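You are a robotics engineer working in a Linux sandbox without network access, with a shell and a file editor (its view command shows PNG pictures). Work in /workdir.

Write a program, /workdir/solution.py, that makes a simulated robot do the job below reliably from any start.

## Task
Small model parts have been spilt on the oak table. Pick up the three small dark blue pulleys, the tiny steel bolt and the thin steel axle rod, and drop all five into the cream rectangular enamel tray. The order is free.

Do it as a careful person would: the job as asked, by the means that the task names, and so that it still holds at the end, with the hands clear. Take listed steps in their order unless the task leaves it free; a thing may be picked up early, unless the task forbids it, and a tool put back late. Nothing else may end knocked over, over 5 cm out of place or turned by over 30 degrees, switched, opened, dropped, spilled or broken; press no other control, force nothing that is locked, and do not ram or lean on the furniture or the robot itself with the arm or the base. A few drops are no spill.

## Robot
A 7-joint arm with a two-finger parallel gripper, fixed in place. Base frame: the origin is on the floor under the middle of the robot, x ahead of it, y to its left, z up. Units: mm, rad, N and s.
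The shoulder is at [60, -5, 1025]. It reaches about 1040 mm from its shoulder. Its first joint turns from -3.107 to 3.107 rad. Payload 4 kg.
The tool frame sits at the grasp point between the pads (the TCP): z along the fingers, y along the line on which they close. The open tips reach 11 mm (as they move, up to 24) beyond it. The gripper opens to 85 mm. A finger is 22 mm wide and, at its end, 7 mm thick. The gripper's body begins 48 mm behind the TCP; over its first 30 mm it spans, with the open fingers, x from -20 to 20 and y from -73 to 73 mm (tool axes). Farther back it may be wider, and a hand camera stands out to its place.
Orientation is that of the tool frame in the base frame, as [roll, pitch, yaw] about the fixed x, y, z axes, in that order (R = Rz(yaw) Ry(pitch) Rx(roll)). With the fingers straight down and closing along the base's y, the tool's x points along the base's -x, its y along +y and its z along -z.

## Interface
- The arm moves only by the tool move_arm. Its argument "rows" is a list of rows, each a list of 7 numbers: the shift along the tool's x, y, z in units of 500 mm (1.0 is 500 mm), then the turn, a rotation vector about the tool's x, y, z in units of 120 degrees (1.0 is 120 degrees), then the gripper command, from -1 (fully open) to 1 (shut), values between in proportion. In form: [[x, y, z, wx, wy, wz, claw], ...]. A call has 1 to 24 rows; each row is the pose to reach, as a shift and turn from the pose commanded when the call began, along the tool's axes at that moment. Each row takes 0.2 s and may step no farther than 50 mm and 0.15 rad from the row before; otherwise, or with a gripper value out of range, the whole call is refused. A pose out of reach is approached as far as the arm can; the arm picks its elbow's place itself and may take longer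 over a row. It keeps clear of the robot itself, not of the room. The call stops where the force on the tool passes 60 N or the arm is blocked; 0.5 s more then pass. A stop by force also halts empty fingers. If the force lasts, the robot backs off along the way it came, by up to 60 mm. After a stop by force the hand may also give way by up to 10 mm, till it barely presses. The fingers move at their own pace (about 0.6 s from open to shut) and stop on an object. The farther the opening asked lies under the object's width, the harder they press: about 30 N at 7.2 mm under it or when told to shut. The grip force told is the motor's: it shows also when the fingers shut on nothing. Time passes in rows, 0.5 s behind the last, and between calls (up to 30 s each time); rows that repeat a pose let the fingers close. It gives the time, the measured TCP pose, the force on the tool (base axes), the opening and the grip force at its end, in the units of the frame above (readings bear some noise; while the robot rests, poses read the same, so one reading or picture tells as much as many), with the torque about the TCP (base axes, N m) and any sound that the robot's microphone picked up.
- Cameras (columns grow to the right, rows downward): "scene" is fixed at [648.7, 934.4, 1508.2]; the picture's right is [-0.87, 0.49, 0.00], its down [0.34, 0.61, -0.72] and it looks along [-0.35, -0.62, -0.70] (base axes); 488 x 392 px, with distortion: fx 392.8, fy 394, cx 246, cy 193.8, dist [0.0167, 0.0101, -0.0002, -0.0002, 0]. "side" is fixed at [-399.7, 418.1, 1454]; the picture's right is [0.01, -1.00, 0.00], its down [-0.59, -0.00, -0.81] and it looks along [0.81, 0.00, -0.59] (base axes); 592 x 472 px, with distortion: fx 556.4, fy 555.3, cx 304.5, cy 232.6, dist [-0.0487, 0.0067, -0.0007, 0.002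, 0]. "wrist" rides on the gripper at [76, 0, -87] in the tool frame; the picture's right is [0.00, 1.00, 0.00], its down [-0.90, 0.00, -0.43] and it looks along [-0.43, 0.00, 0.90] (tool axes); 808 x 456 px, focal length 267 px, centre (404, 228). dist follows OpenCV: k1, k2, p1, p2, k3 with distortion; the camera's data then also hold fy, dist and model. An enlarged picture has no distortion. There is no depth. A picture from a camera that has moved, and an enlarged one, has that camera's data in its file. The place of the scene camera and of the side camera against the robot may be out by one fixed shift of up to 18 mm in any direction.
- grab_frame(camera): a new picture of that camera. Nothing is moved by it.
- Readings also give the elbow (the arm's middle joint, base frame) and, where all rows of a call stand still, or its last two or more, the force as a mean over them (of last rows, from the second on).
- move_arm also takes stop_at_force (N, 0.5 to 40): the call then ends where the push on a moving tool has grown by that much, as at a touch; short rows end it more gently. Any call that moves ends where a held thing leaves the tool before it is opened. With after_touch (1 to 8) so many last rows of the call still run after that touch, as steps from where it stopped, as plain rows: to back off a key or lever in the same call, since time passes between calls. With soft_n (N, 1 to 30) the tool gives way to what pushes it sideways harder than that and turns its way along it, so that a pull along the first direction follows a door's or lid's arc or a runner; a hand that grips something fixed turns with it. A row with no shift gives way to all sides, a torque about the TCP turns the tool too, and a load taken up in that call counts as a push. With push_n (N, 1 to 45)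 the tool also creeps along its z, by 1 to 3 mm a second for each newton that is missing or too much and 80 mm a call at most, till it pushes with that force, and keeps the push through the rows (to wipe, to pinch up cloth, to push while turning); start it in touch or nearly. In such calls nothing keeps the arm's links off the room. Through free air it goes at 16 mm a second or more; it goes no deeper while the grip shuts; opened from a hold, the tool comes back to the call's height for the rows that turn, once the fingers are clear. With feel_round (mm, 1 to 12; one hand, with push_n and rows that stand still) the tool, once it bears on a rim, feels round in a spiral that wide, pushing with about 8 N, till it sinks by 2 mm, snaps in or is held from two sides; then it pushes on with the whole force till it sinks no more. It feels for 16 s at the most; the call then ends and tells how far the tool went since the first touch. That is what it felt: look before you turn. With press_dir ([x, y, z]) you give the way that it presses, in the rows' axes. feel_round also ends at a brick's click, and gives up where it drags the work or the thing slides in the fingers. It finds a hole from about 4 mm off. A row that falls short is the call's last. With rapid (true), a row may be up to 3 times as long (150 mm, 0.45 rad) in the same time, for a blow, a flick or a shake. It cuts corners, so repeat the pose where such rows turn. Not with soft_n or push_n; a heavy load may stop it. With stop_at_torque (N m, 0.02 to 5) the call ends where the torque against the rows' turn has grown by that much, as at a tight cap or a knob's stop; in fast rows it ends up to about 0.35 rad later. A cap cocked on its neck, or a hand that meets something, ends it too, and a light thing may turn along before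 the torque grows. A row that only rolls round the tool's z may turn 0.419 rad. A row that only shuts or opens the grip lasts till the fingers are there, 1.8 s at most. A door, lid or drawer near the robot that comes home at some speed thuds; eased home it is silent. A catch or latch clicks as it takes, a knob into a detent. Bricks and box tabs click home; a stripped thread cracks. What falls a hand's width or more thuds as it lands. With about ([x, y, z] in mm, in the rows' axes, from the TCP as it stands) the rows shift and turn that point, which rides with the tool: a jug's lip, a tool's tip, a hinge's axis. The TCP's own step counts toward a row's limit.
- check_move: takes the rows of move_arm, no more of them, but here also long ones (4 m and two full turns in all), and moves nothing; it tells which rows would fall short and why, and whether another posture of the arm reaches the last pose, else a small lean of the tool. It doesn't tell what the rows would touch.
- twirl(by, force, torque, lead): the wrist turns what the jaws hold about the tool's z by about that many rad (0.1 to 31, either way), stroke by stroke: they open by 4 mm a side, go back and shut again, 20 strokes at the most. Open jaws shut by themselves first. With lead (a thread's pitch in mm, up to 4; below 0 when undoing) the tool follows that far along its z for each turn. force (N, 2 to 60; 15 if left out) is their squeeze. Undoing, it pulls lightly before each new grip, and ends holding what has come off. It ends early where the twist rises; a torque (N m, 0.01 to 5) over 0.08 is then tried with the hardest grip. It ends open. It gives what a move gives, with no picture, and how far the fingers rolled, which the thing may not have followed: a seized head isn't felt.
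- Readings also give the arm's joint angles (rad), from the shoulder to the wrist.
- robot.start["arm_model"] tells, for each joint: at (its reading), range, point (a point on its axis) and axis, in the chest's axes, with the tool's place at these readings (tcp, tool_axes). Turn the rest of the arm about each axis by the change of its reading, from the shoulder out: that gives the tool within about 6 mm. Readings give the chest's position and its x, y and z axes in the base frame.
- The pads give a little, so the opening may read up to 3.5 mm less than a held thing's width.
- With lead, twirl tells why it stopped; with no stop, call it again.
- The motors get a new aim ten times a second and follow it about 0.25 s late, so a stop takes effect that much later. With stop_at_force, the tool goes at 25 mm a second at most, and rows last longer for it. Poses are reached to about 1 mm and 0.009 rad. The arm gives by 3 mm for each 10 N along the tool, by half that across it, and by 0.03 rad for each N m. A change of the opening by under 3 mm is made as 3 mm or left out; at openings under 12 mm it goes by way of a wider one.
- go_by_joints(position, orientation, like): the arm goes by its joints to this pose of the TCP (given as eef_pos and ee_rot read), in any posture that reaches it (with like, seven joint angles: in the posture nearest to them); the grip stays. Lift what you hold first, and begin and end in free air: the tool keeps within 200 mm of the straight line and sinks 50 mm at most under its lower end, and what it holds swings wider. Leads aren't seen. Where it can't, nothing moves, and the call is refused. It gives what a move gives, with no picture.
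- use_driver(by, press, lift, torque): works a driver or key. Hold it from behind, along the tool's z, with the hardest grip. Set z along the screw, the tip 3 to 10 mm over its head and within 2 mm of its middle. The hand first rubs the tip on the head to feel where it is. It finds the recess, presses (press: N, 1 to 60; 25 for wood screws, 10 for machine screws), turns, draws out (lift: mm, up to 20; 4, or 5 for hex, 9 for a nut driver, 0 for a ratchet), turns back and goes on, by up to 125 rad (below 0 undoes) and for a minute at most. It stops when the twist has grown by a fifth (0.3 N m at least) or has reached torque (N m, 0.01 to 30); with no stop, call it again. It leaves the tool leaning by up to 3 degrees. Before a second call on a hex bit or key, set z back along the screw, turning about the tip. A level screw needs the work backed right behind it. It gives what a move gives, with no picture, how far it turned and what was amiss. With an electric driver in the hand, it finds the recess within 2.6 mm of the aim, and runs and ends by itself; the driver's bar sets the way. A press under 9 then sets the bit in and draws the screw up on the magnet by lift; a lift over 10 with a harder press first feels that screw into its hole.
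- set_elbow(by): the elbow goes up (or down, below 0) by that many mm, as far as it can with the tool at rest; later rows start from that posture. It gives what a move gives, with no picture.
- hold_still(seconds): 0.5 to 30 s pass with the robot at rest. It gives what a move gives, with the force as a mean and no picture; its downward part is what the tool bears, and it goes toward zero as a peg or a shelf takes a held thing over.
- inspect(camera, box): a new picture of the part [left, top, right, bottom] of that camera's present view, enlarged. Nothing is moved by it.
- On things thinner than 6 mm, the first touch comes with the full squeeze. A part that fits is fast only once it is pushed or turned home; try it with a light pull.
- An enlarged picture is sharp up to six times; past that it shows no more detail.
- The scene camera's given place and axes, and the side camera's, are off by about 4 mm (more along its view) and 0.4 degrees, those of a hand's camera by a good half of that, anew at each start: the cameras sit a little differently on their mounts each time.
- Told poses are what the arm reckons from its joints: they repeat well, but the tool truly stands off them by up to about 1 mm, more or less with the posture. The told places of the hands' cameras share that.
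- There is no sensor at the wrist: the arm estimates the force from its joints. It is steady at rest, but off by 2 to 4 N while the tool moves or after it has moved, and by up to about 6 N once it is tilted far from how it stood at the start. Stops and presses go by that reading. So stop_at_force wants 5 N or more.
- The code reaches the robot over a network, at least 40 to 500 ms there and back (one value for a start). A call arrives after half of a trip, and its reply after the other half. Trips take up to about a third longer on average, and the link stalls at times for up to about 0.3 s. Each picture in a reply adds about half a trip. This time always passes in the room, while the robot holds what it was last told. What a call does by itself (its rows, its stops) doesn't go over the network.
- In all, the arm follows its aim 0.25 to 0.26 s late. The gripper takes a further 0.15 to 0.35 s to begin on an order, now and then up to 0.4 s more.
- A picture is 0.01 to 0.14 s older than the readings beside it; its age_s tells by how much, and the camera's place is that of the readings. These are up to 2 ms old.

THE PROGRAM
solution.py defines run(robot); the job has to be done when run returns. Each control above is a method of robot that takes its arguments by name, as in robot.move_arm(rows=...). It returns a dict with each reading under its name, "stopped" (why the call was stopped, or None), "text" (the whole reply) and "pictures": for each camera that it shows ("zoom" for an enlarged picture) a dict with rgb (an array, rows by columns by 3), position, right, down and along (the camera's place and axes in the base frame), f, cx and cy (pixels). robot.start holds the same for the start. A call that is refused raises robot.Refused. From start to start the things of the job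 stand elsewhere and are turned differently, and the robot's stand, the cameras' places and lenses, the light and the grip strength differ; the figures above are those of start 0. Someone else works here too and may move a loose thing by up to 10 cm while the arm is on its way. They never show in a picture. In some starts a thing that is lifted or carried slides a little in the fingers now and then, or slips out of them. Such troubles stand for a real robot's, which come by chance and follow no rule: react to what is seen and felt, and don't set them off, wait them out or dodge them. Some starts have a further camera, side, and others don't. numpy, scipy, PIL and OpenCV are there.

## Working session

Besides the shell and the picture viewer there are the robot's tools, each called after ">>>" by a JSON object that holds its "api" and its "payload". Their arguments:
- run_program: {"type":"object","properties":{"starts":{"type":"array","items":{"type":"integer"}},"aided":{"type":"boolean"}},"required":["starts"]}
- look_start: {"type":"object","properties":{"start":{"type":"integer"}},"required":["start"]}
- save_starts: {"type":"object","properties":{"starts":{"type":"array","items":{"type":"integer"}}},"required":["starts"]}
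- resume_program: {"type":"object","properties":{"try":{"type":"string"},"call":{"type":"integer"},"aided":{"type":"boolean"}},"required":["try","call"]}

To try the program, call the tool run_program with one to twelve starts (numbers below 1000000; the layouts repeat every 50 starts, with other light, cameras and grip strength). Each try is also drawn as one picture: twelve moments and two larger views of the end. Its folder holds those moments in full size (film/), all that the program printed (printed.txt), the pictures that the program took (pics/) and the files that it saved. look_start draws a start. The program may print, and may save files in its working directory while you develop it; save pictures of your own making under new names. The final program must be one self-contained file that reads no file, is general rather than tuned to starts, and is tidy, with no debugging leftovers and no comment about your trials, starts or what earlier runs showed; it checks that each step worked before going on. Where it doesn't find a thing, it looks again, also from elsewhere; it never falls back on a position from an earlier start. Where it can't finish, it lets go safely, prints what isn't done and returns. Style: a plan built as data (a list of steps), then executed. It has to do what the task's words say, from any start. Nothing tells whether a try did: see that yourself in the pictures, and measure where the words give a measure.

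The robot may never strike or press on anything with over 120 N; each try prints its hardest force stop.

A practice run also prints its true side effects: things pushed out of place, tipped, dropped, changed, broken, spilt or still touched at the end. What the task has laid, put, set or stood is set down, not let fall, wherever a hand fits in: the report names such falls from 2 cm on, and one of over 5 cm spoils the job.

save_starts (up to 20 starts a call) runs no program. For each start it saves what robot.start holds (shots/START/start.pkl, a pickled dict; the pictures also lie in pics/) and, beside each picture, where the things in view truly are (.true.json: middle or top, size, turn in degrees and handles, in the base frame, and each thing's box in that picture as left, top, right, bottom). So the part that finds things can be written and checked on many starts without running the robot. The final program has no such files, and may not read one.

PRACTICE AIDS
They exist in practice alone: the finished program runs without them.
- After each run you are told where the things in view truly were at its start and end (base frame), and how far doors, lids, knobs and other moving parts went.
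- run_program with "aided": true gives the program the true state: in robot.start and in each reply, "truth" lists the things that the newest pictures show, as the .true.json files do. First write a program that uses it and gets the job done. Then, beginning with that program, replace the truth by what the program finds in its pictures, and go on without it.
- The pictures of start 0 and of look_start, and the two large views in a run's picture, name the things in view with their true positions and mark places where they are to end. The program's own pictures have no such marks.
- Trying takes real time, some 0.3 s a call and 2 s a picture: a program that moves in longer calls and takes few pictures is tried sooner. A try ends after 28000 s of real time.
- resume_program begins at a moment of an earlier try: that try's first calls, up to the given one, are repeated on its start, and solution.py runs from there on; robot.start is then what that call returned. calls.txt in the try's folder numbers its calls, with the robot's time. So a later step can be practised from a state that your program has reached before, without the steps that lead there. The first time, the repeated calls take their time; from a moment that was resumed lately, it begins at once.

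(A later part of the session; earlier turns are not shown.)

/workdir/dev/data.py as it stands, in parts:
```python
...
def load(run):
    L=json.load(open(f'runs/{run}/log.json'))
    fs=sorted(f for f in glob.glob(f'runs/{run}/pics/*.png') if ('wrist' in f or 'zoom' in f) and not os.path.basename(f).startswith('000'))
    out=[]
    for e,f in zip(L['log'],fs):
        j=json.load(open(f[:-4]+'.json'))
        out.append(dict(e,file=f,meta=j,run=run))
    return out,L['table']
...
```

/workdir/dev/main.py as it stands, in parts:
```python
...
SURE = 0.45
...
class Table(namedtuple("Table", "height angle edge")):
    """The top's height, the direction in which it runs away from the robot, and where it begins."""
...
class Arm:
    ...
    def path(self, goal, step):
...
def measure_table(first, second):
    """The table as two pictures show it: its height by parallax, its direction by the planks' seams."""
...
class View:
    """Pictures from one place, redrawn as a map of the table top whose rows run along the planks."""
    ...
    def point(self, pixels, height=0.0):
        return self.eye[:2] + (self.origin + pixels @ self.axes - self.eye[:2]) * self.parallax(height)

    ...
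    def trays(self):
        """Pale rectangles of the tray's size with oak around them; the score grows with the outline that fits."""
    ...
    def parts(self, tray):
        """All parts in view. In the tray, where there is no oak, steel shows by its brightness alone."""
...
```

>>> {"api": "run_program", "payload": {"starts": [0,2,3]}}

```text
start 0: the program ran to its end; ended at 232 s after 132 calls; force stops 0; side effects: none; picture: runs/011_start0/film.png
truly, at the start (base frame, mm): small blue pulley middle [162.0, 562.0, 765.0], turned 12.0 degrees; enamel parts tray middle [350.0, 452.0, 772.0], turned 29.0 degrees; small blue pulley middle [543.0, 376.0, 765.0], turned 110.0 degrees; small blue pulley middle [167.0, 704.0, 765.0], turned -143.0 degrees; medium steel axle middle [672.0, 200.0, 762.0], turned 84.0 degrees
truly, at the end (base frame, mm): small blue pulley middle [389.0, 484.0, 769.0], turned 8.0 degrees; enamel parts tray middle [350.0, 452.0, 772.0], turned 29.0 degrees; small blue pulley middle [338.0, 456.0, 769.0], turned 155.0 degrees; small blue pulley middle [363.0, 471.0, 769.0], turned 165.0 degrees; small steel bolt middle [310.0, 442.0, 768.0], turned -8.0 degrees; medium steel axle middle [365.0, 433.0, 766.0], turned 119.0 degrees; medium perforated strip middle [576.0, 506.0, 761.0], turned -41.0 degrees; brass flywheel middle [505.0, 619.0, 764.0], turned -45.0 degrees; tie-on ticket middle [579.0, 619.0, 760.0], turned 160.0 degrees; knurled brush cap middle [737.0, 444.0, 814.0], turned -45.0 degrees; grease brush middle [447.0, 732.0, 765.0], turned -37.0 degrees; red thread middle [663.0, 592.0, 763.0]; electric motor shaft middle [736.0, 443.0, 792.0], turned to 0.0 degrees (shut 0.0, open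 360.0); electric motor middle [765.0, 433.0, 792.0], turned -45.0 degrees
truly, parts that move: electric motor shaft turns from 0 (shut) to 360 (open) degrees: 0 at the start, 0 to 0 on the way, 0 at the end; electric motor reversing lever turns from 0 (shut) to 28 (open) degrees: 0 at the start, 0 to 0 on the way, 0 at the end; nickel motor reversing lever turns from 0 (shut) to 24 (open) degrees: -0 at the start, -0 to -0 on the way, -0 at the end; nickel motor brake lever turns from 0 (shut) to 20 (open) degrees: -0 at the start, -0 to -0 on the way, -0 at the end; brown motor brake lever turns from 0 (shut) to 20 (open) degrees: -0 at the start, -0 to -0 on the way, -0 at the end; red motor brake lever turns from 0 (shut) to 14 (open) degrees: -0 at the start, -0 to -0 on the way, -0 at the end; red motor reversing lever turns from 0 (shut) to 16 (open) degrees: -0 at the start, -0 to -0 on the way, -0 at the end; crackle black clockwork motor drive shaft turns from 0 (shut) to 360 (open) degrees: 0 at the start, 0 to 0 on the way, 0 at the end
pulley: the fingers did not close on the pulley
axle: the part slipped from the fingers
All five parts are seen lying in the tray.

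start 2: the program ran to its end; ended at 249 s after 127 calls; force stops 0; side effects: none; picture: runs/011_start2/film.png
truly, at the start (base frame, mm): small blue pulley middle [467.0, 603.0, 765.0], turned 130.0 degrees; enamel parts tray middle [527.0, 352.0, 772.0], turned 143.0 degrees; small blue pulley middle [556.0, 229.0, 765.0], turned 45.0 degrees; small blue pulley middle [334.0, 495.0, 765.0], turned 62.0 degrees; medium steel axle middle [810.0, 234.0, 762.0], turned -142.0 degrees
truly, at the end (base frame, mm): small blue pulley middle [524.0, 370.0, 769.0], turned 26.0 degrees; enamel parts tray middle [527.0, 352.0, 772.0], turned 143.0 degrees; small blue pulley middle [548.0, 351.0, 769.0], turned -60.0 degrees; small blue pulley middle [571.0, 334.0, 769.0], turned -16.0 degrees; small steel bolt middle [499.0, 389.0, 768.0], turned -38.0 degrees; medium steel axle middle [513.0, 335.0, 766.0], turned 53.0 degrees; medium perforated strip middle [647.0, 506.0, 761.0], turned -41.0 degrees; knurled brush cap middle [807.0, 444.0, 814.0], turned -45.0 degrees; brass flywheel middle [576.0, 619.0, 764.0], turned -45.0 degrees; electric motor shaft middle [806.0, 443.0, 792.0], turned to 0.0 degrees (shut 0.0, open 360.0); electric motor middle [835.0, 433.0, 792.0], turned -45.0 degrees; tie-on ticket middle [650.0, 619.0, 760.0], turned 160.0 degrees; electric motor reversing lever middle [863.0, 399.0, 799.0], turned to 0.0 degrees (shut 0.0, open 28.0); red thread middle [734.0, 592.0, 763.0]
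truly, parts that move: electric motor shaft turns from 0 (shut) to 360 (open) degrees: 0 at the start, 0 to 0 on the way, 0 at the end; electric motor reversing lever turns from 0 (shut) to 28 (open) degrees: 0 at the start, 0 to 0 on the way, 0 at the end; nickel motor reversing lever turns from 0 (shut) to 24 (open) degrees: -0 at the start, -0 to -0 on the way, -0 at the end; brown motor brake lever turns from 0 (shut) to 20 (open) degrees: -0 at the start, -0 to -0 on the way, -0 at the end; red motor brake lever turns from 0 (shut) to 14 (open) degrees: -0 at the start, -0 to -0 on the way, -0 at the end; nickel motor brake lever turns from 0 (shut) to 20 (open) degrees: -0 at the start, -0 to -0 on the way, -0 at the end; red motor reversing lever turns from 0 (shut) to 16 (open) degrees: -0 at the start, -0 to -0 on the way, -0 at the end; smooth black clockwork motor drive shaft turns from 0 (shut) to 360 (open) degrees: 0 at the start, 0 to 0 on the way, 0 at the end
bolt: the part slipped from the fingers
All five parts are seen lying in the tray.

start 3: the program ran to its end; ended at 234 s after 108 calls; force stops 0; side effects: none; picture: runs/011_start3/film.png
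truly, at the start (base frame, mm): small blue pulley middle [256.0, 513.0, 765.0], turned -129.0 degrees; enamel parts tray middle [443.0, 453.0, 772.0], turned 55.0 degrees; small blue pulley middle [581.0, 335.0, 765.0], turned -132.0 degrees; small blue pulley middle [277.0, 706.0, 765.0], turned -43.0 degrees; medium steel axle middle [754.0, 293.0, 762.0], turned 105.0 degrees
truly, at the end (base frame, mm): small blue pulley middle [426.0, 448.0, 769.0], turned -110.0 degrees; enamel parts tray middle [443.0, 453.0, 772.0], turned 55.0 degrees; small blue pulley middle [444.0, 472.0, 769.0], turned -106.0 degrees; small blue pulley middle [463.0, 498.0, 769.0], turned -57.0 degrees; small steel bolt middle [410.0, 426.0, 768.0], turned 51.0 degrees; medium steel axle middle [462.0, 439.0, 766.0], turned 145.0 degrees; brass flywheel middle [576.0, 619.0, 764.0], turned -45.0 degrees; medium perforated strip middle [647.0, 506.0, 761.0], turned -41.0 degrees; grease brush middle [517.0, 732.0, 765.0], turned -37.0 degrees; tie-on ticket middle [650.0, 619.0, 760.0], turned 160.0 degrees; red thread middle [734.0, 592.0, 763.0]; grease tin lid middle [572.0, 799.0, 779.0], turned -45.0 degrees; grease tin middle [572.0, 799.0, 771.0], turned -45.0 degrees; hard felt polishing block middle [438.0, 849.0, 771.0], turned -30.0 degrees; knurled brush cap middle [807.0, 444.0, 814.0], turned -45.0 degrees
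truly, parts that move: electric motor shaft turns from 0 (shut) to 360 (open) degrees: 0 at the start, 0 to 0 on the way, 0 at the end; nickel motor reversing lever turns from 0 (shut) to 24 (open) degrees: -0 at the start, -0 to -0 on the way, -0 at the end; red motor brake lever turns from 0 (shut) to 14 (open) degrees: -0 at the start, -0 to -0 on the way, -0 at the end; brown motor brake lever turns from 0 (shut) to 20 (open) degrees: -0 at the start, -0 to -0 on the way, -0 at the end; nickel motor brake lever turns from 0 (shut) to 20 (open) degrees: -0 at the start, -0 to -0 on the way, -0 at the end; red motor reversing lever turns from 0 (shut) to 16 (open) degrees: -0 at the start, -0 to -0 on the way, -0 at the end
All five parts are seen lying in the tray.
```

View /workdir/runs/011_start2/film.png

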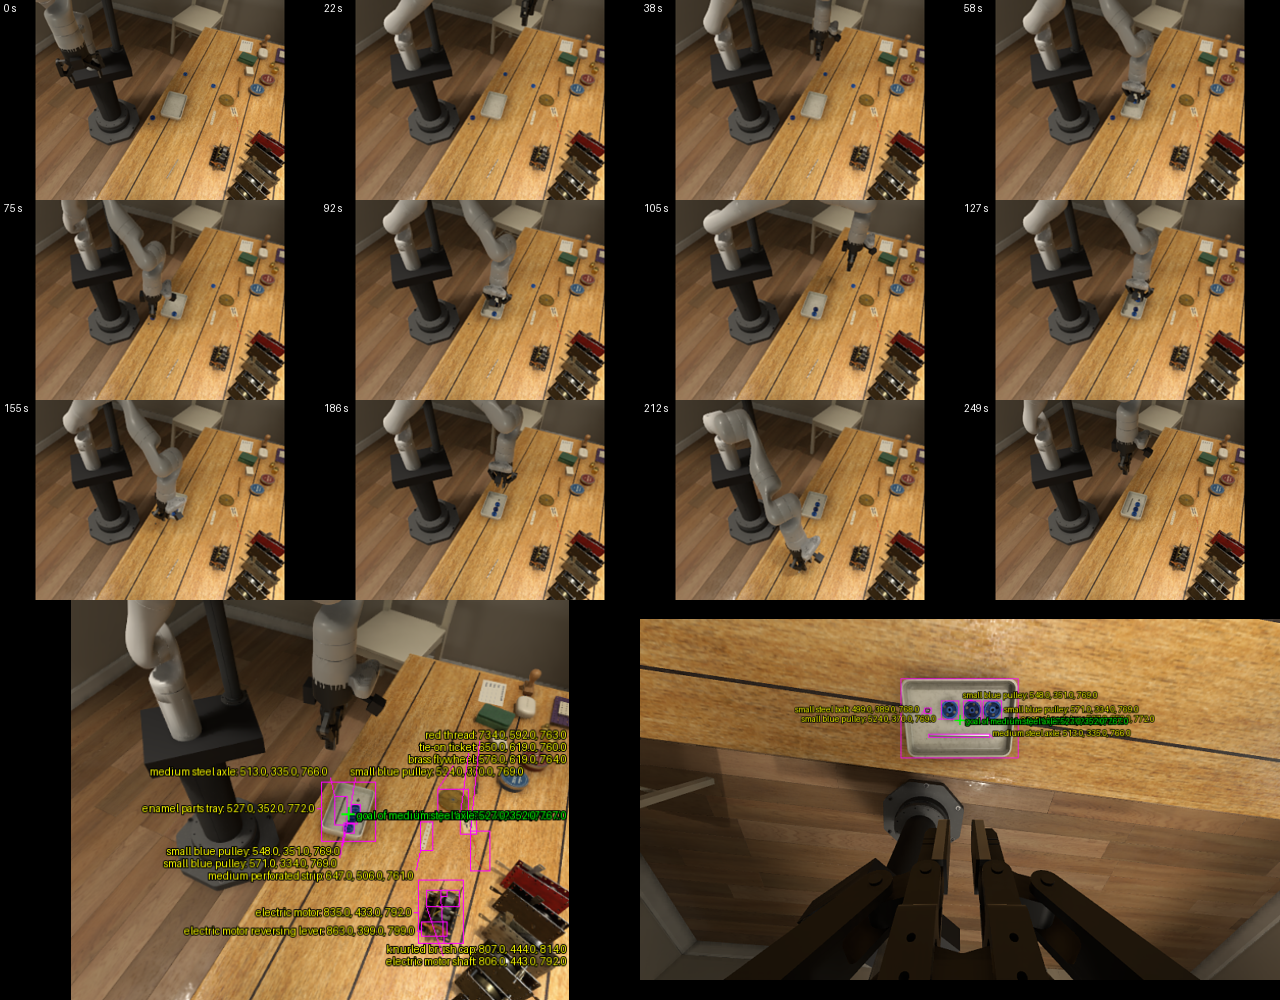

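>>> {"api": "run_program", "payload": {"starts": [6,7,8,12,13,14,16,17]}}

```text
start 6: the program ran to its end; ended at 292 s after 136 calls; force stops 0; side effects: none; picture: runs/012_start6/film.png
truly, at the start (base frame, mm): small blue pulley middle [292.0, 653.0, 765.0], turned -146.0 degrees; enamel parts tray middle [499.0, 464.0, 772.0], turned -137.0 degrees; small blue pulley middle [674.0, 172.0, 765.0], turned -103.0 degrees; small blue pulley middle [518.0, 355.0, 765.0], turned 101.0 degrees; medium steel axle middle [693.0, 273.0, 762.0], turned -132.0 degrees
truly, at the end (base frame, mm): small blue pulley middle [456.0, 445.0, 769.0], turned -100.0 degrees; enamel parts tray middle [499.0, 464.0, 772.0], turned -137.0 degrees; small blue pulley middle [523.0, 504.0, 769.0], turned -70.0 degrees; small blue pulley middle [502.0, 484.0, 769.0], turned 111.0 degrees; small steel bolt middle [482.0, 463.0, 768.0], turned -110.0 degrees; medium steel axle middle [513.0, 449.0, 766.0], turned -47.0 degrees; medium perforated strip middle [682.0, 470.0, 761.0], turned -41.0 degrees; brass flywheel middle [612.0, 583.0, 764.0], turned -45.0 degrees; tie-on ticket middle [685.0, 583.0, 760.0], turned 160.0 degrees; grease brush middle [553.0, 696.0, 765.0], turned -37.0 degrees; red thread middle [770.0, 557.0, 763.0]; knurled brush cap middle [843.0, 409.0, 814.0], turned -45.0 degrees; electric motor shaft middle [842.0, 408.0, 792.0], turned to 0.0 degrees (shut 0.0, open 360.0); red motor reversing lever middle [857.0, 571.0, 837.0], turned to -0.0 degrees (shut 0.0, open 16.0); red motor brake lever middle [835.0, 559.0, 788.0], turned to -0.0 degrees (shut 0.0, open 14.0); electric motor middle [871.0, 397.0, 792.0], turned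 -45.0 degrees
truly, parts that move: electric motor shaft turns from 0 (shut) to 360 (open) degrees: 0 at the start, 0 to 0 on the way, 0 at the end; electric motor reversing lever turns from 0 (shut) to 28 (open) degrees: 0 at the start, 0 to 0 on the way, 0 at the end; red motor brake lever turns from 0 (shut) to 14 (open) degrees: -0 at the start, -0 to -0 on the way, -0 at the end; red motor reversing lever turns from 0 (shut) to 16 (open) degrees: -0 at the start, -0 to -0 on the way, -0 at the end; nickel motor brake lever turns from 0 (shut) to 20 (open) degrees: -0 at the start, -0 to -0 on the way, -0 at the end; brown motor brake lever turns from 0 (shut) to 20 (open) degrees: -0 at the start, -0 to -0 on the way, -0 at the end
pulley: the part slipped from the fingers
bolt: the part slipped from the fingers
axle: the part slipped from the fingers
All five parts are seen lying in the tray.

start 7: the program ran to its end; ended at 383 s after 223 calls; force stops 0; side effects: none; picture: runs/012_start7/film.png
truly, at the start (base frame, mm): small blue pulley middle [145.0, 498.0, 765.0], turned 71.0 degrees; enamel parts tray middle [281.0, 527.0, 772.0], turned -86.0 degrees; small blue pulley middle [580.0, 165.0, 765.0], turned -5.0 degrees; small blue pulley middle [274.0, 369.0, 765.0], turned 26.0 degrees; medium steel axle middle [587.0, 276.0, 762.0], turned 22.0 degrees; brass flywheel middle [470.0, 584.0, 764.0], turned -45.0 degrees
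truly, at the end (base frame, mm): small blue pulley middle [340.0, 454.0, 769.0], turned 116.0 degrees; enamel parts tray middle [352.0, 467.0, 772.0], turned -86.0 degrees; small blue pulley middle [340.0, 482.0, 769.0], turned 71.0 degrees; small blue pulley middle [337.0, 512.0, 769.0], turned 70.0 degrees; small steel bolt middle [322.0, 476.0, 768.0], turned 16.0 degrees; medium steel axle middle [374.0, 469.0, 766.0], turned 3.0 degrees; electric motor reversing lever middle [757.0, 363.0, 799.0], turned to 0.0 degrees (shut 0.0, open 28.0); crackle black clockwork motor drive shaft middle [907.0, 395.0, 830.0], turned to 0.0 degrees (shut 0.0, open 360.0); smooth black clockwork motor drive shaft middle [940.0, 350.0, 830.0], turned to 0.0 degrees (shut 0.0, open 360.0); nickel motor reversing lever middle [798.0, 473.0, 856.0], turned to -0.0 degrees (shut 0.0, open 24.0); crackle black clockwork motor winding square middle [887.0, 374.0, 796.0], turned to 0.0 degrees (shut 0.0, open -360.0); crackle black clockwork motor middle [889.0, 389.0, 798.0], turned 20.0 degrees; smooth black clockwork motor winding square middle [920.0, 329.0, 796.0], turned to 0.0 degrees (shut 0.0, open -360.0); smooth black clockwork motor middle [922.0, 344.0, 798.0], turned 20.0 degrees; outer terminal nut middle [755.0, 357.0, 774.0], turned to -0.0 degrees (shut 0.0, open 360.0); riveted black clockwork motor drive shaft middle [879.0, 449.0, 830.0], turned to 0.0 degrees (shut 0.0, open 360.0)
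truly, parts that move: electric motor shaft turns from 0 (shut) to 360 (open) degrees: 0 at the start, 0 to 0 on the way, 0 at the end; electric motor reversing lever turns from 0 (shut) to 28 (open) degrees: 0 at the start, 0 to 0 on the way, 0 at the end; outer terminal nut turns from 0 (shut) to 360 (open) degrees: -0 at the start, -0 to -0 on the way, -0 at the end; inner terminal nut turns from 0 (shut) to 360 (open) degrees: 0 at the start, 0 to 0 on the way, 0 at the end; nickel motor brake lever turns from 0 (shut) to 20 (open) degrees: -0 at the start, -0 to -0 on the way, -0 at the end; brown motor brake lever turns from 0 (shut) to 20 (open) degrees: -0 at the start, -0 to -0 on the way, -0 at the end; brown motor reversing lever turns from 0 (shut) to -24 (open) degrees: 0 at the start, 0 to 0 on the way, 0 at the end; red motor brake lever turns from 0 (shut) to 14 (open) degrees: -0 at the start, -0 to -0 on the way, -0 at the end
bolt: the part slipped from the fingers
put the bolt into the tray: no bolt was found
axle: the part slipped from the fingers
put the bolt into the tray: no bolt was found
Not done: put the bolt into the tray

start 8: the program ran to its end; ended at 227 s after 123 calls; force stops 0; side effects: none; picture: runs/012_start8/film.png
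truly, at the start (base frame, mm): small blue pulley middle [239.0, 644.0, 765.0], turned -74.0 degrees; enamel parts tray middle [467.0, 396.0, 772.0], turned 15.0 degrees; small blue pulley middle [513.0, 279.0, 765.0], turned 17.0 degrees; small blue pulley middle [313.0, 500.0, 765.0], turned -176.0 degrees; medium steel axle middle [779.0, 279.0, 762.0], turned 100.0 degrees
truly, at the end (base frame, mm): small blue pulley middle [477.0, 413.0, 769.0], turned -137.0 degrees; enamel parts tray middle [467.0, 396.0, 772.0], turned 15.0 degrees; small blue pulley middle [450.0, 406.0, 769.0], turned -4.0 degrees; small blue pulley middle [503.0, 422.0, 769.0], turned 131.0 degrees; small steel bolt middle [421.0, 398.0, 768.0], turned -167.0 degrees; medium steel axle middle [472.0, 376.0, 766.0], turned 104.0 degrees; medium perforated strip middle [611.0, 541.0, 761.0], turned -41.0 degrees; knurled brush cap middle [772.0, 480.0, 814.0], turned -45.0 degrees; electric motor shaft middle [771.0, 479.0, 792.0], turned to 0.0 degrees (shut 0.0, open 360.0); brass flywheel middle [541.0, 654.0, 764.0], turned -45.0 degrees; electric motor middle [800.0, 468.0, 792.0], turned -45.0 degrees; tie-on ticket middle [614.0, 654.0, 760.0], turned 160.0 degrees; electric motor reversing lever middle [828.0, 434.0, 799.0], turned to 0.0 degrees (shut 0.0, open 28.0); red thread middle [699.0, 628.0, 763.0]; brown motor brake lever middle [805.0, 588.0, 808.0], turned to -0.0 degrees (shut 0.0, open 20.0)
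truly, parts that move: electric motor shaft turns from 0 (shut) to 360 (open) degrees: 0 at the start, 0 to 0 on the way, 0 at the end; electric motor reversing lever turns from 0 (shut) to 28 (open) degrees: 0 at the start, 0 to 0 on the way, 0 at the end; nickel motor reversing lever turns from 0 (shut) to 24 (open) degrees: -0 at the start, -0 to -0 on the way, -0 at the end; brown motor brake lever turns from 0 (shut) to 20 (open) degrees: -0 at the start, -0 to -0 on the way, -0 at the end; red motor brake lever turns from 0 (shut) to 14 (open) degrees: -0 at the start, -0 to -0 on the way, -0 at the end; red motor reversing lever turns from 0 (shut) to 16 (open) degrees: -0 at the start, -0 to -0 on the way, -0 at the end; nickel motor brake lever turns from 0 (shut) to 20 (open) degrees: -0 at the start, -0 to -0 on the way, -0 at the end; crackle black clockwork motor drive shaft turns from 0 (shut) to 360 (open) degrees: 0 at the start, 0 to 0 on the way, 0 at the end
All five parts are seen lying in the tray.

start 12: the program ran to its end; ended at 192 s after 105 calls; force stops 0; side effects: none; picture: runs/012_start12/film.png
truly, at the start (base frame, mm): small blue pulley middle [164.0, 625.0, 765.0], turned -119.0 degrees; enamel parts tray middle [390.0, 328.0, 772.0], turned -45.0 degrees; small blue pulley middle [501.0, 171.0, 765.0], turned 22.0 degrees; small blue pulley middle [131.0, 572.0, 765.0], turned -155.0 degrees; small steel bolt middle [667.0, 208.0, 764.0], turned 46.0 degrees; medium steel axle middle [591.0, 176.0, 762.0], turned 9.0 degrees
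truly, at the end (base frame, mm): small blue pulley middle [351.0, 348.0, 769.0], turned 113.0 degrees; enamel parts tray middle [390.0, 328.0, 772.0], turned -45.0 degrees; small blue pulley middle [394.0, 308.0, 769.0], turned -43.0 degrees; small blue pulley middle [371.0, 327.0, 769.0], turned 73.0 degrees; small steel bolt middle [414.0, 287.0, 768.0], turned -19.0 degrees; medium steel axle middle [409.0, 342.0, 766.0], turned -135.0 degrees; medium perforated strip middle [541.0, 470.0, 761.0], turned -41.0 degrees; brass flywheel middle [470.0, 584.0, 764.0], turned -45.0 degrees; knurled brush cap middle [701.0, 409.0, 814.0], turned -45.0 degrees; electric motor shaft middle [700.0, 408.0, 792.0], turned to 0.0 degrees (shut 0.0, open 360.0); tie-on ticket middle [544.0, 584.0, 760.0], turned 160.0 degrees; electric motor middle [729.0, 397.0, 792.0], turned -45.0 degrees; red thread middle [628.0, 557.0, 763.0]
truly, parts that move: electric motor shaft turns from 0 (shut) to 360 (open) degrees: 0 at the start, 0 to 0 on the way, 0 at the end; electric motor reversing lever turns from 0 (shut) to 28 (open) degrees: 0 at the start, 0 to 0 on the way, 0 at the end; nickel motor reversing lever turns from 0 (shut) to 24 (open) degrees: -0 at the start, -0 to -0 on the way, -0 at the end; nickel motor brake lever turns from 0 (shut) to 20 (open) degrees: -0 at the start, -0 to -0 on the way, -0 at the end; brown motor brake lever turns from 0 (shut) to 20 (open) degrees: -0 at the start, -0 to -0 on the way, -0 at the end; brown motor reversing lever turns from 0 (shut) to -24 (open) degrees: 0 at the start, 0 to 0 on the way, 0 at the end; red motor reversing lever turns from 0 (shut) to 16 (open) degrees: -0 at the start, -0 to -0 on the way, -0 at the end;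 red motor brake lever turns from 0 (shut) to 14 (open) degrees: -0 at the start, -0 to -0 on the way, -0 at the end
All five parts are seen lying in the tray.

start 13: the program ran to its end; ended at 264 s after 137 calls; force stops 0; side effects: none; picture: runs/012_start13/film.png
truly, at the start (base frame, mm): small blue pulley middle [174.0, 640.0, 765.0], turned 176.0 degrees; enamel parts tray middle [336.0, 429.0, 772.0], turned -74.0 degrees; small blue pulley middle [751.0, 221.0, 765.0], turned 31.0 degrees; small blue pulley middle [316.0, 666.0, 765.0], turned 99.0 degrees; small steel bolt middle [437.0, 509.0, 764.0], turned 162.0 degrees; medium steel axle middle [583.0, 253.0, 762.0], turned -97.0 degrees; medium perforated strip middle [576.0, 506.0, 761.0], turned -41.0 degrees; knurled brush cap middle [737.0, 444.0, 814.0], turned -45.0 degrees; electric motor shaft middle [736.0, 443.0, 792.0], turned to 0.0 degrees (shut 0.0, open 360.0); brass flywheel middle [505.0, 619.0, 764.0], turned -45.0 degrees; electric motor middle [765.0, 433.0, 792.0], turned -45.0 degrees; electric motor reversing lever middle [792.0, 399.0, 799.0], turned to 0.0 degrees (shut 0.0, open 28.0); tie-on ticket middle [579.0, 619.0, 760.0], turned 160.0 degrees
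truly, at the end (base frame, mm): small blue pulley middle [325.0, 413.0, 769.0], turned 160.0 degrees; enamel parts tray middle [336.0, 429.0, 772.0], turned -74.0 degrees; small blue pulley middle [317.0, 444.0, 769.0], turned 149.0 degrees; small blue pulley middle [309.0, 473.0, 769.0], turned 133.0 degrees; small steel bolt middle [335.0, 385.0, 768.0], turned -146.0 degrees; medium steel axle middle [354.0, 437.0, 766.0], turned 17.0 degrees; brass flywheel middle [505.0, 619.0, 764.0], turned -45.0 degrees; medium perforated strip middle [576.0, 506.0, 761.0], turned -41.0 degrees; grease brush middle [447.0, 732.0, 765.0], turned -37.0 degrees; tie-on ticket middle [579.0, 619.0, 760.0], turned 160.0 degrees
truly, parts that move: electric motor shaft turns from 0 (shut) to 360 (open) degrees: 0 at the start, 0 to 0 on the way, 0 at the end; electric motor reversing lever turns from 0 (shut) to 28 (open) degrees: 0 at the start, 0 to 0 on the way, 0 at the end; nickel motor reversing lever turns from 0 (shut) to 24 (open) degrees: -0 at the start, -0 to -0 on the way, -0 at the end; nickel motor brake lever turns from 0 (shut) to 20 (open) degrees: -0 at the start, -0 to -0 on the way, -0 at the end; brown motor brake lever turns from 0 (shut) to 20 (open) degrees: -0 at the start, -0 to -0 on the way, -0 at the end; brown motor reversing lever turns from 0 (shut) to -24 (open) degrees: 0 at the start, 0 to 0 on the way, 0 at the end; red motor reversing lever turns from 0 (shut) to 16 (open) degrees: -0 at the start, -0 to -0 on the way, -0 at the end; red motor brake lever turns from 0 (shut) to 14 (open) degrees: -0 at the start, -0 to -0 on the way, -0 at the end
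pulley: the fingers did not close on the pulley
pulley: the part slipped from the fingers
axle: the part slipped from the fingers
All five parts are seen lying in the tray.

start 14: the program ran to its end; ended at 327 s after 179 calls; force stops 0; side effects: none; picture: runs/012_start14/film.png
truly, at the start (base frame, mm): small blue pulley middle [302.0, 464.0, 765.0], turned 67.0 degrees; enamel parts tray middle [551.0, 256.0, 772.0], turned -51.0 degrees; small blue pulley middle [552.0, 424.0, 765.0], turned -44.0 degrees; small blue pulley middle [367.0, 661.0, 765.0], turned 112.0 degrees; medium steel axle middle [738.0, 9.0, 762.0], turned -116.0 degrees
truly, at the end (base frame, mm): small blue pulley middle [512.0, 286.0, 769.0], turned -45.0 degrees; enamel parts tray middle [551.0, 256.0, 772.0], turned -51.0 degrees; small blue pulley middle [550.0, 239.0, 769.0], turned -134.0 degrees; small blue pulley middle [531.0, 263.0, 769.0], turned -3.0 degrees; medium steel axle middle [569.0, 270.0, 766.0], turned -141.0 degrees; electric motor reversing lever middle [828.0, 363.0, 799.0], turned to 0.0 degrees (shut 0.0, open 28.0); knurled brush cap middle [772.0, 409.0, 814.0], turned -45.0 degrees; electric motor middle [800.0, 397.0, 792.0], turned -45.0 degrees; electric motor shaft middle [771.0, 408.0, 792.0], turned to 0.0 degrees (shut 0.0, open 360.0); nickel motor reversing lever middle [869.0, 473.0, 856.0], turned to -0.0 degrees (shut 0.0, open 24.0); nickel motor brake lever middle [847.0, 464.0, 808.0], turned to -0.0 degrees (shut 0.0, open 20.0); smooth black clockwork motor middle [993.0, 344.0, 798.0], turned 20.0 degrees; crackle black clockwork motor middle [960.0, 389.0, 798.0], turned 20.0 degrees; riveted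 black clockwork motor middle [932.0, 441.0, 798.0], turned 21.0 degrees; brown motor reversing lever middle [854.0, 539.0, 856.0], turned to 0.0 degrees (shut 0.0, open -24.0); brown motor brake lever middle [805.0, 518.0, 808.0], turned to -0.0 degrees (shut 0.0, open 20.0)
truly, parts that move: electric motor shaft turns from 0 (shut) to 360 (open) degrees: 0 at the start, 0 to 0 on the way, 0 at the end; electric motor reversing lever turns from 0 (shut) to 28 (open) degrees: 0 at the start, 0 to 0 on the way, 0 at the end; nickel motor reversing lever turns from 0 (shut) to 24 (open) degrees: -0 at the start, -0 to -0 on the way, -0 at the end; nickel motor brake lever turns from 0 (shut) to 20 (open) degrees: -0 at the start, -0 to -0 on the way, -0 at the end; brown motor brake lever turns from 0 (shut) to 20 (open) degrees: -0 at the start, -0 to -0 on the way, -0 at the end; red motor reversing lever turns from 0 (shut) to 16 (open) degrees: -0 at the start, -0 to -0 on the way, -0 at the end; brown motor reversing lever turns from 0 (shut) to -24 (open) degrees: 0 at the start, 0 to 0 on the way, 0 at the end; red motor brake lever turns from 0 (shut) to 14 (open) degrees: -0 at the start, -0 to -0 on the way, -0 at the end
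put the axle into the tray: no axle was found
put the axle into the tray: no axle was found
Not done: put the axle into the tray

start 16: the program ran to its end; ended at 215 s after 118 calls; force stops 0; side effects: none; picture: runs/012_start16/film.png
truly, at the start (base frame, mm): small blue pulley middle [335.0, 569.0, 765.0], turned 76.0 degrees; enamel parts tray middle [457.0, 310.0, 772.0], turned 56.0 degrees; small blue pulley middle [679.0, 170.0, 765.0], turned -89.0 degrees; small blue pulley middle [404.0, 512.0, 765.0], turned 136.0 degrees; medium steel axle middle [710.0, 293.0, 762.0], turned -90.0 degrees
truly, at the end (base frame, mm): small blue pulley middle [474.0, 360.0, 769.0], turned 72.0 degrees; enamel parts tray middle [457.0, 310.0, 772.0], turned 56.0 degrees; small blue pulley middle [440.0, 308.0, 769.0], turned -51.0 degrees; small blue pulley middle [457.0, 332.0, 769.0], turned 134.0 degrees; small steel bolt middle [424.0, 281.0, 768.0], turned 117.0 degrees; medium steel axle middle [474.0, 296.0, 766.0], turned -35.0 degrees; medium perforated strip middle [612.0, 470.0, 761.0], turned -41.0 degrees; brass flywheel middle [541.0, 583.0, 764.0], turned -45.0 degrees; tie-on ticket middle [614.0, 583.0, 760.0], turned 160.0 degrees; knurled brush cap middle [772.0, 409.0, 814.0], turned -45.0 degrees; electric motor shaft middle [771.0, 408.0, 792.0], turned to 0.0 degrees (shut 0.0, open 360.0); red thread middle [699.0, 557.0, 763.0]; grease brush middle [482.0, 696.0, 765.0], turned -37.0 degrees; electric motor middle [800.0, 397.0, 792.0], turned -45.0 degrees
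truly, parts that move: electric motor shaft turns from 0 (shut) to 360 (open) degrees: 0 at the start, 0 to 0 on the way, 0 at the end; electric motor reversing lever turns from 0 (shut) to 28 (open) degrees: 0 at the start, 0 to 0 on the way, 0 at the end; nickel motor reversing lever turns from 0 (shut) to 24 (open) degrees: -0 at the start, -0 to -0 on the way, -0 at the end; nickel motor brake lever turns from 0 (shut) to 20 (open) degrees: -0 at the start, -0 to -0 on the way, -0 at the end; brown motor brake lever turns from 0 (shut) to 20 (open) degrees: -0 at the start, -0 to -0 on the way, -0 at the end; red motor reversing lever turns from 0 (shut) to 16 (open) degrees: -0 at the start, -0 to -0 on the way, -0 at the end; brown motor reversing lever turns from 0 (shut) to -24 (open) degrees: 0 at the start, 0 to 0 on the way, 0 at the end; red motor brake lever turns from 0 (shut) to 14 (open) degrees: -0 at the start, -0 to -0 on the way, -0 at the end
axle: the part slipped from the fingers
All five parts are seen lying in the tray.

start 17: the program ran to its end; ended at 190 s after 107 calls; force stops 0; side effects: none; picture: runs/012_start17/film.png
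truly, at the start (base frame, mm): small blue pulley middle [198.0, 606.0, 765.0], turned 53.0 degrees; enamel parts tray middle [425.0, 320.0, 772.0], turned -96.0 degrees; small blue pulley middle [544.0, 100.0, 765.0], turned 166.0 degrees; small blue pulley middle [206.0, 505.0, 765.0], turned -94.0 degrees; medium steel axle middle [563.0, 236.0, 762.0], turned 50.0 degrees; medium perforated strip middle [576.0, 435.0, 761.0], turned -41.0 degrees; brass flywheel middle [505.0, 548.0, 764.0], turned -45.0 degrees; tie-on ticket middle [579.0, 548.0, 760.0], turned 160.0 degrees; grease brush middle [447.0, 661.0, 765.0], turned -37.0 degrees
truly, at the end (base frame, mm): small blue pulley middle [421.0, 366.0, 769.0], turned 61.0 degrees; enamel parts tray middle [425.0, 320.0, 772.0], turned -96.0 degrees; small blue pulley middle [412.0, 308.0, 769.0], turned -155.0 degrees; small blue pulley middle [416.0, 336.0, 769.0], turned -83.0 degrees; small steel bolt middle [410.0, 275.0, 768.0], turned 143.0 degrees; medium steel axle middle [448.0, 317.0, 766.0], turned 173.0 degrees; medium perforated strip middle [576.0, 435.0, 761.0], turned -41.0 degrees; brass flywheel middle [505.0, 548.0, 764.0], turned -45.0 degrees; tie-on ticket middle [579.0, 548.0, 760.0], turned 160.0 degrees; electric motor shaft middle [736.0, 373.0, 792.0], turned to 0.0 degrees (shut 0.0, open 360.0); grease brush middle [447.0, 661.0, 765.0], turned -37.0 degrees; red thread middle [664.0, 522.0, 763.0]; electric motor middle [765.0, 362.0, 792.0], turned -45.0 degrees
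truly, parts that move: electric motor shaft turns from 0 (shut) to 360 (open) degrees: 0 at the start, 0 to 0 on the way, 0 at the end; electric motor reversing lever turns from 0 (shut) to 28 (open) degrees: 0 at the start, 0 to 0 on the way, 0 at the end; nickel motor reversing lever turns from 0 (shut) to 24 (open) degrees: -0 at the start, -0 to -0 on the way, -0 at the end; nickel motor brake lever turns from 0 (shut) to 20 (open) degrees: -0 at the start, -0 to -0 on the way, -0 at the end; brown motor brake lever turns from 0 (shut) to 20 (open) degrees: -0 at the start, -0 to -0 on the way, -0 at the end; red motor reversing lever turns from 0 (shut) to 16 (open) degrees: -0 at the start, -0 to -0 on the way, -0 at the end; brown motor reversing lever turns from 0 (shut) to -24 (open) degrees: 0 at the start, 0 to 0 on the way, 0 at the end; red motor brake lever turns from 0 (shut) to 14 (open) degrees: -0 at the start, -0 to -0 on the way, -0 at the end
All five parts are seen lying in the tray.
```

```bash
cd /workdir; cat > dev/lastlook.py <<'E'
import sys,glob,json,os
from PIL import Image,ImageDraw
# montage of the close looks (f about 620) of a run
run=sys.argv[1]; lo=int(sys.argv[2]) if len(sys.argv)>2 else 0; hi=int(sys.argv[3]) if len(sys.argv)>3 else 999
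ims=[]
for f in sorted(glob.glob(f'runs/{run}/pics/*.png')):
    n=int(os.path.basename(f)[:3]); j=json.load(open(f[:-4]+'.json'))
    if lo<=n<=hi and n>0 and j['f']<700:
        im=Image.open(f).convert('RGB').resize((533,301)); ImageDraw.Draw(im).text((3,3),str(n)); ims.append(im)
ims=ims[-12:]
M=Image.new('RGB',(1600,301*((len(ims)+2)//3)))
for k,im in enumerate(ims): M.paste(im,((k%3)*533,(k//3)*301))
M.save(sys.argv[4] if len(sys.argv)>4 else 'v/a.png')
E
python3 dev/lastlook.py 012_start7; python3 dev/lastlook.py 012_start14 85 999 v/b.png
```

```text
(no output)
```

View /workdir/v/a.png

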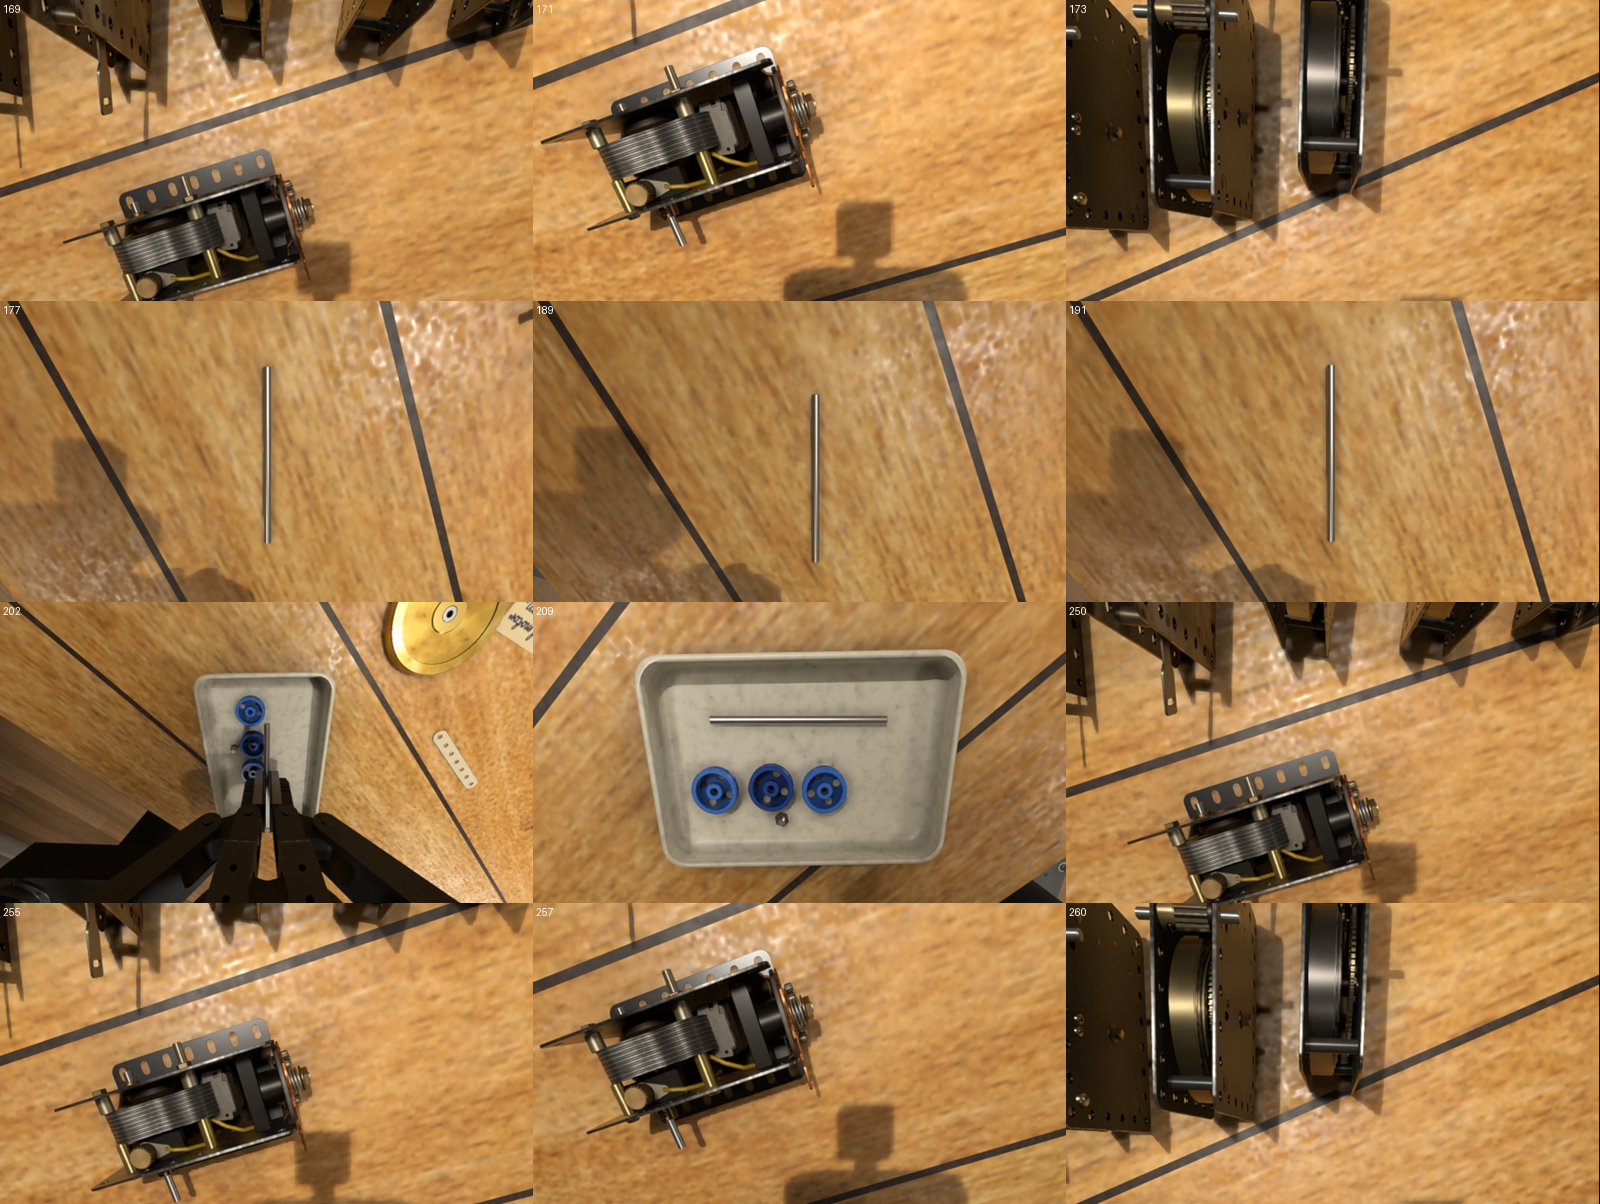

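View /workdir/v/b.png

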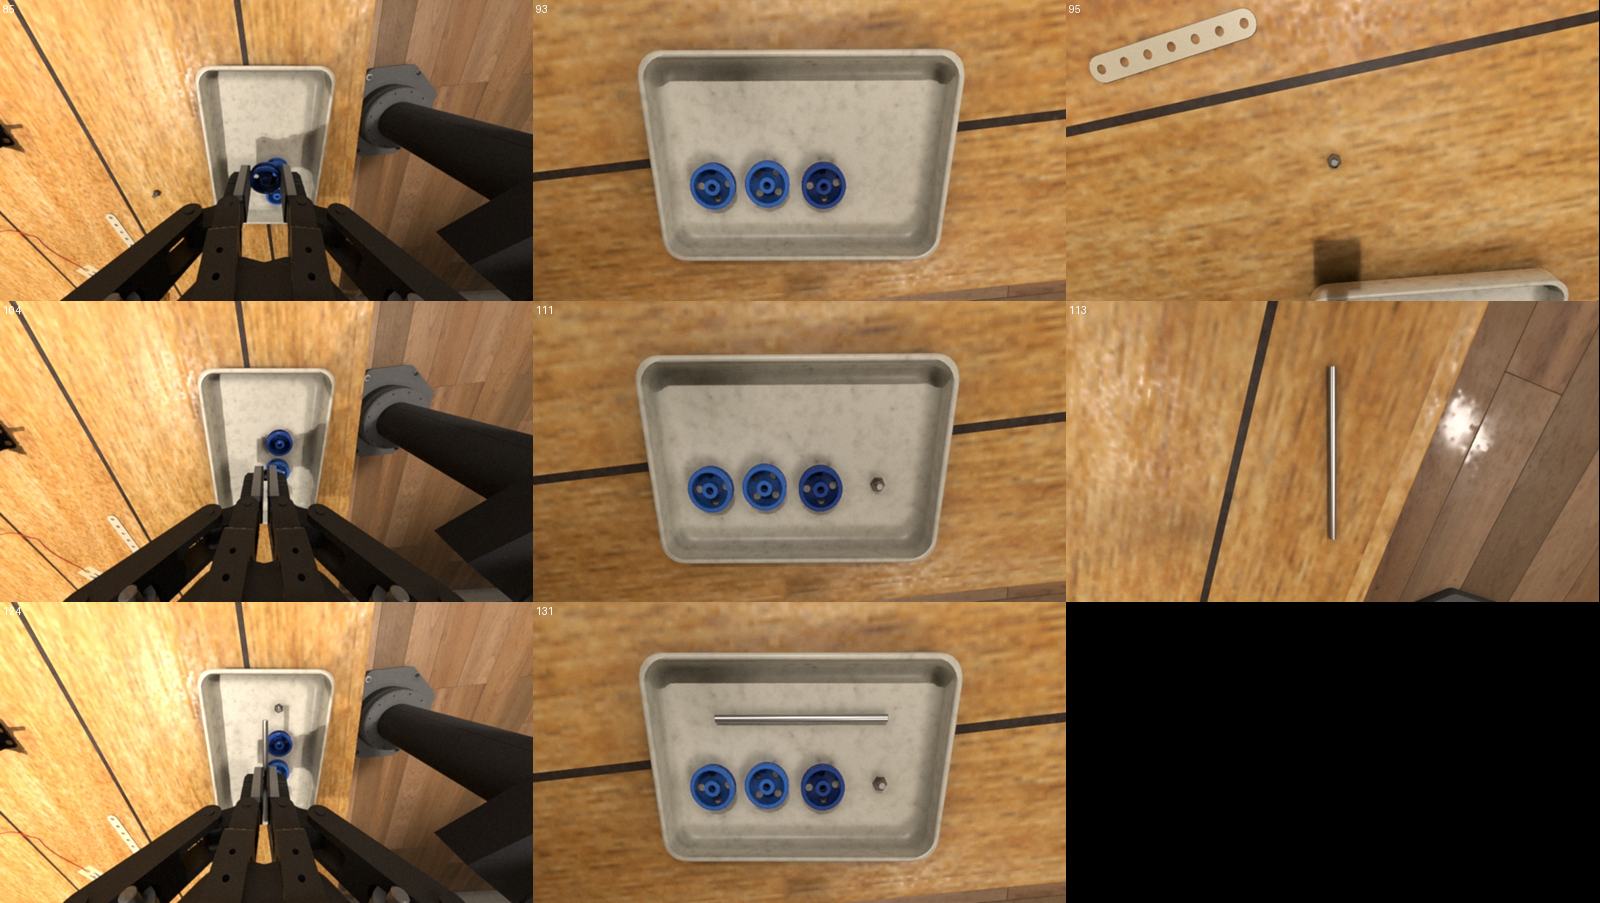

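```bash
cd /workdir; cat > dev/rv.py <<'E'
import sys,glob,json,os,functools; sys.path.insert(0,'/workdir/dev')
from main import *
from PIL import Image
def rpic(f):
    j=json.load(open(f[:-4]+'.json')); p={k:np.array(j[k],float) for k in ('position','right','down','along')}
    p.update(f=j['f'],cx=j['cx'],cy=j['cy'],rgb=np.array(Image.open(f).convert('RGB'))); return p
def files(run): return [f for f in sorted(glob.glob(f'/workdir/runs/{run}/pics/*.png')) if not os.path.basename(f).startswith('000')]
@functools.cache
def rtable(run):
    c=f'/workdir/runs/{run}/table.json'
    if not os.path.exists(c): json.dump([float(x) for x in measure_table(*map(rpic,files(run)[:2]))],open(c,'w'))
    return Table(*json.load(open(c)))
def looks(run):
    fs=files(run)[2:]; i=0
    while i<len(fs):
        f=json.load(open(fs[i][:-4]+'.json'))['f']; n=2 if f>700 else 1
        yield int(os.path.basename(fs[i])[:3]),('wide' if n==2 else 'close' if f>400 else 'carry'),fs[i:i+n]; i+=n
def rview(run,n):
    _,tag,fs=[l for l in looks(run) if l[0]==n][0]; ps=list(map(rpic,fs)); p=ps[0]; t=rtable(run)
    if n>25: t=t._replace(height=759.5)
    g=p['along']*0.946-p['down']*0.324; c=(p['position']+g*(t.height-p['position'][2])/g[2])[:2]
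    return View(ps,t,c,260 if tag=='wide' else 165)
def show(vs,out='/workdir/v/a.png'):
    f=lambda a: cv2.resize(np.clip(a,0,255).astype(np.uint8),(660,660),interpolation=cv2.INTER_AREA)
    Image.fromarray(np.vstack([np.hstack([f(v.rgb),f(np.dstack([v.marks*255]*3))])[100:560] for v in vs])).save(out)
if __name__=='__main__':
    vs=[]
    for a in sys.argv[1:]:
        run,n=a.split(':'); v=rview(run,int(n)); tr=v.trays(); vs.append(v)
        for t in tr+v.parts(tr[0] if tr and tr[0].score>SURE else None): print(a,t.kind,t.point.round(),round(np.degrees(t.angle)),round(t.score,2))
    show(vs)
E
python3 dev/rv.py 012_start14:131 012_start7:209
```

```text
012_start14:131 tray [550. 259.] -51 1.09
012_start14:131 pulley [510. 287.] 0 0.93
012_start14:131 pulley [529. 264.] 0 0.93
012_start14:131 pulley [548. 240.] 0 0.92
012_start14:131 bolt [569. 217.] 0 0.79
012_start7:209 tray [350. 467.] -87 1.11
012_start7:209 pulley [334. 513.] 0 0.89
012_start7:209 pulley [338. 454.] 0 0.89
012_start7:209 pulley [337. 483.] 0 0.89
012_start7:209 axle [372. 468.] -87 0.7
```

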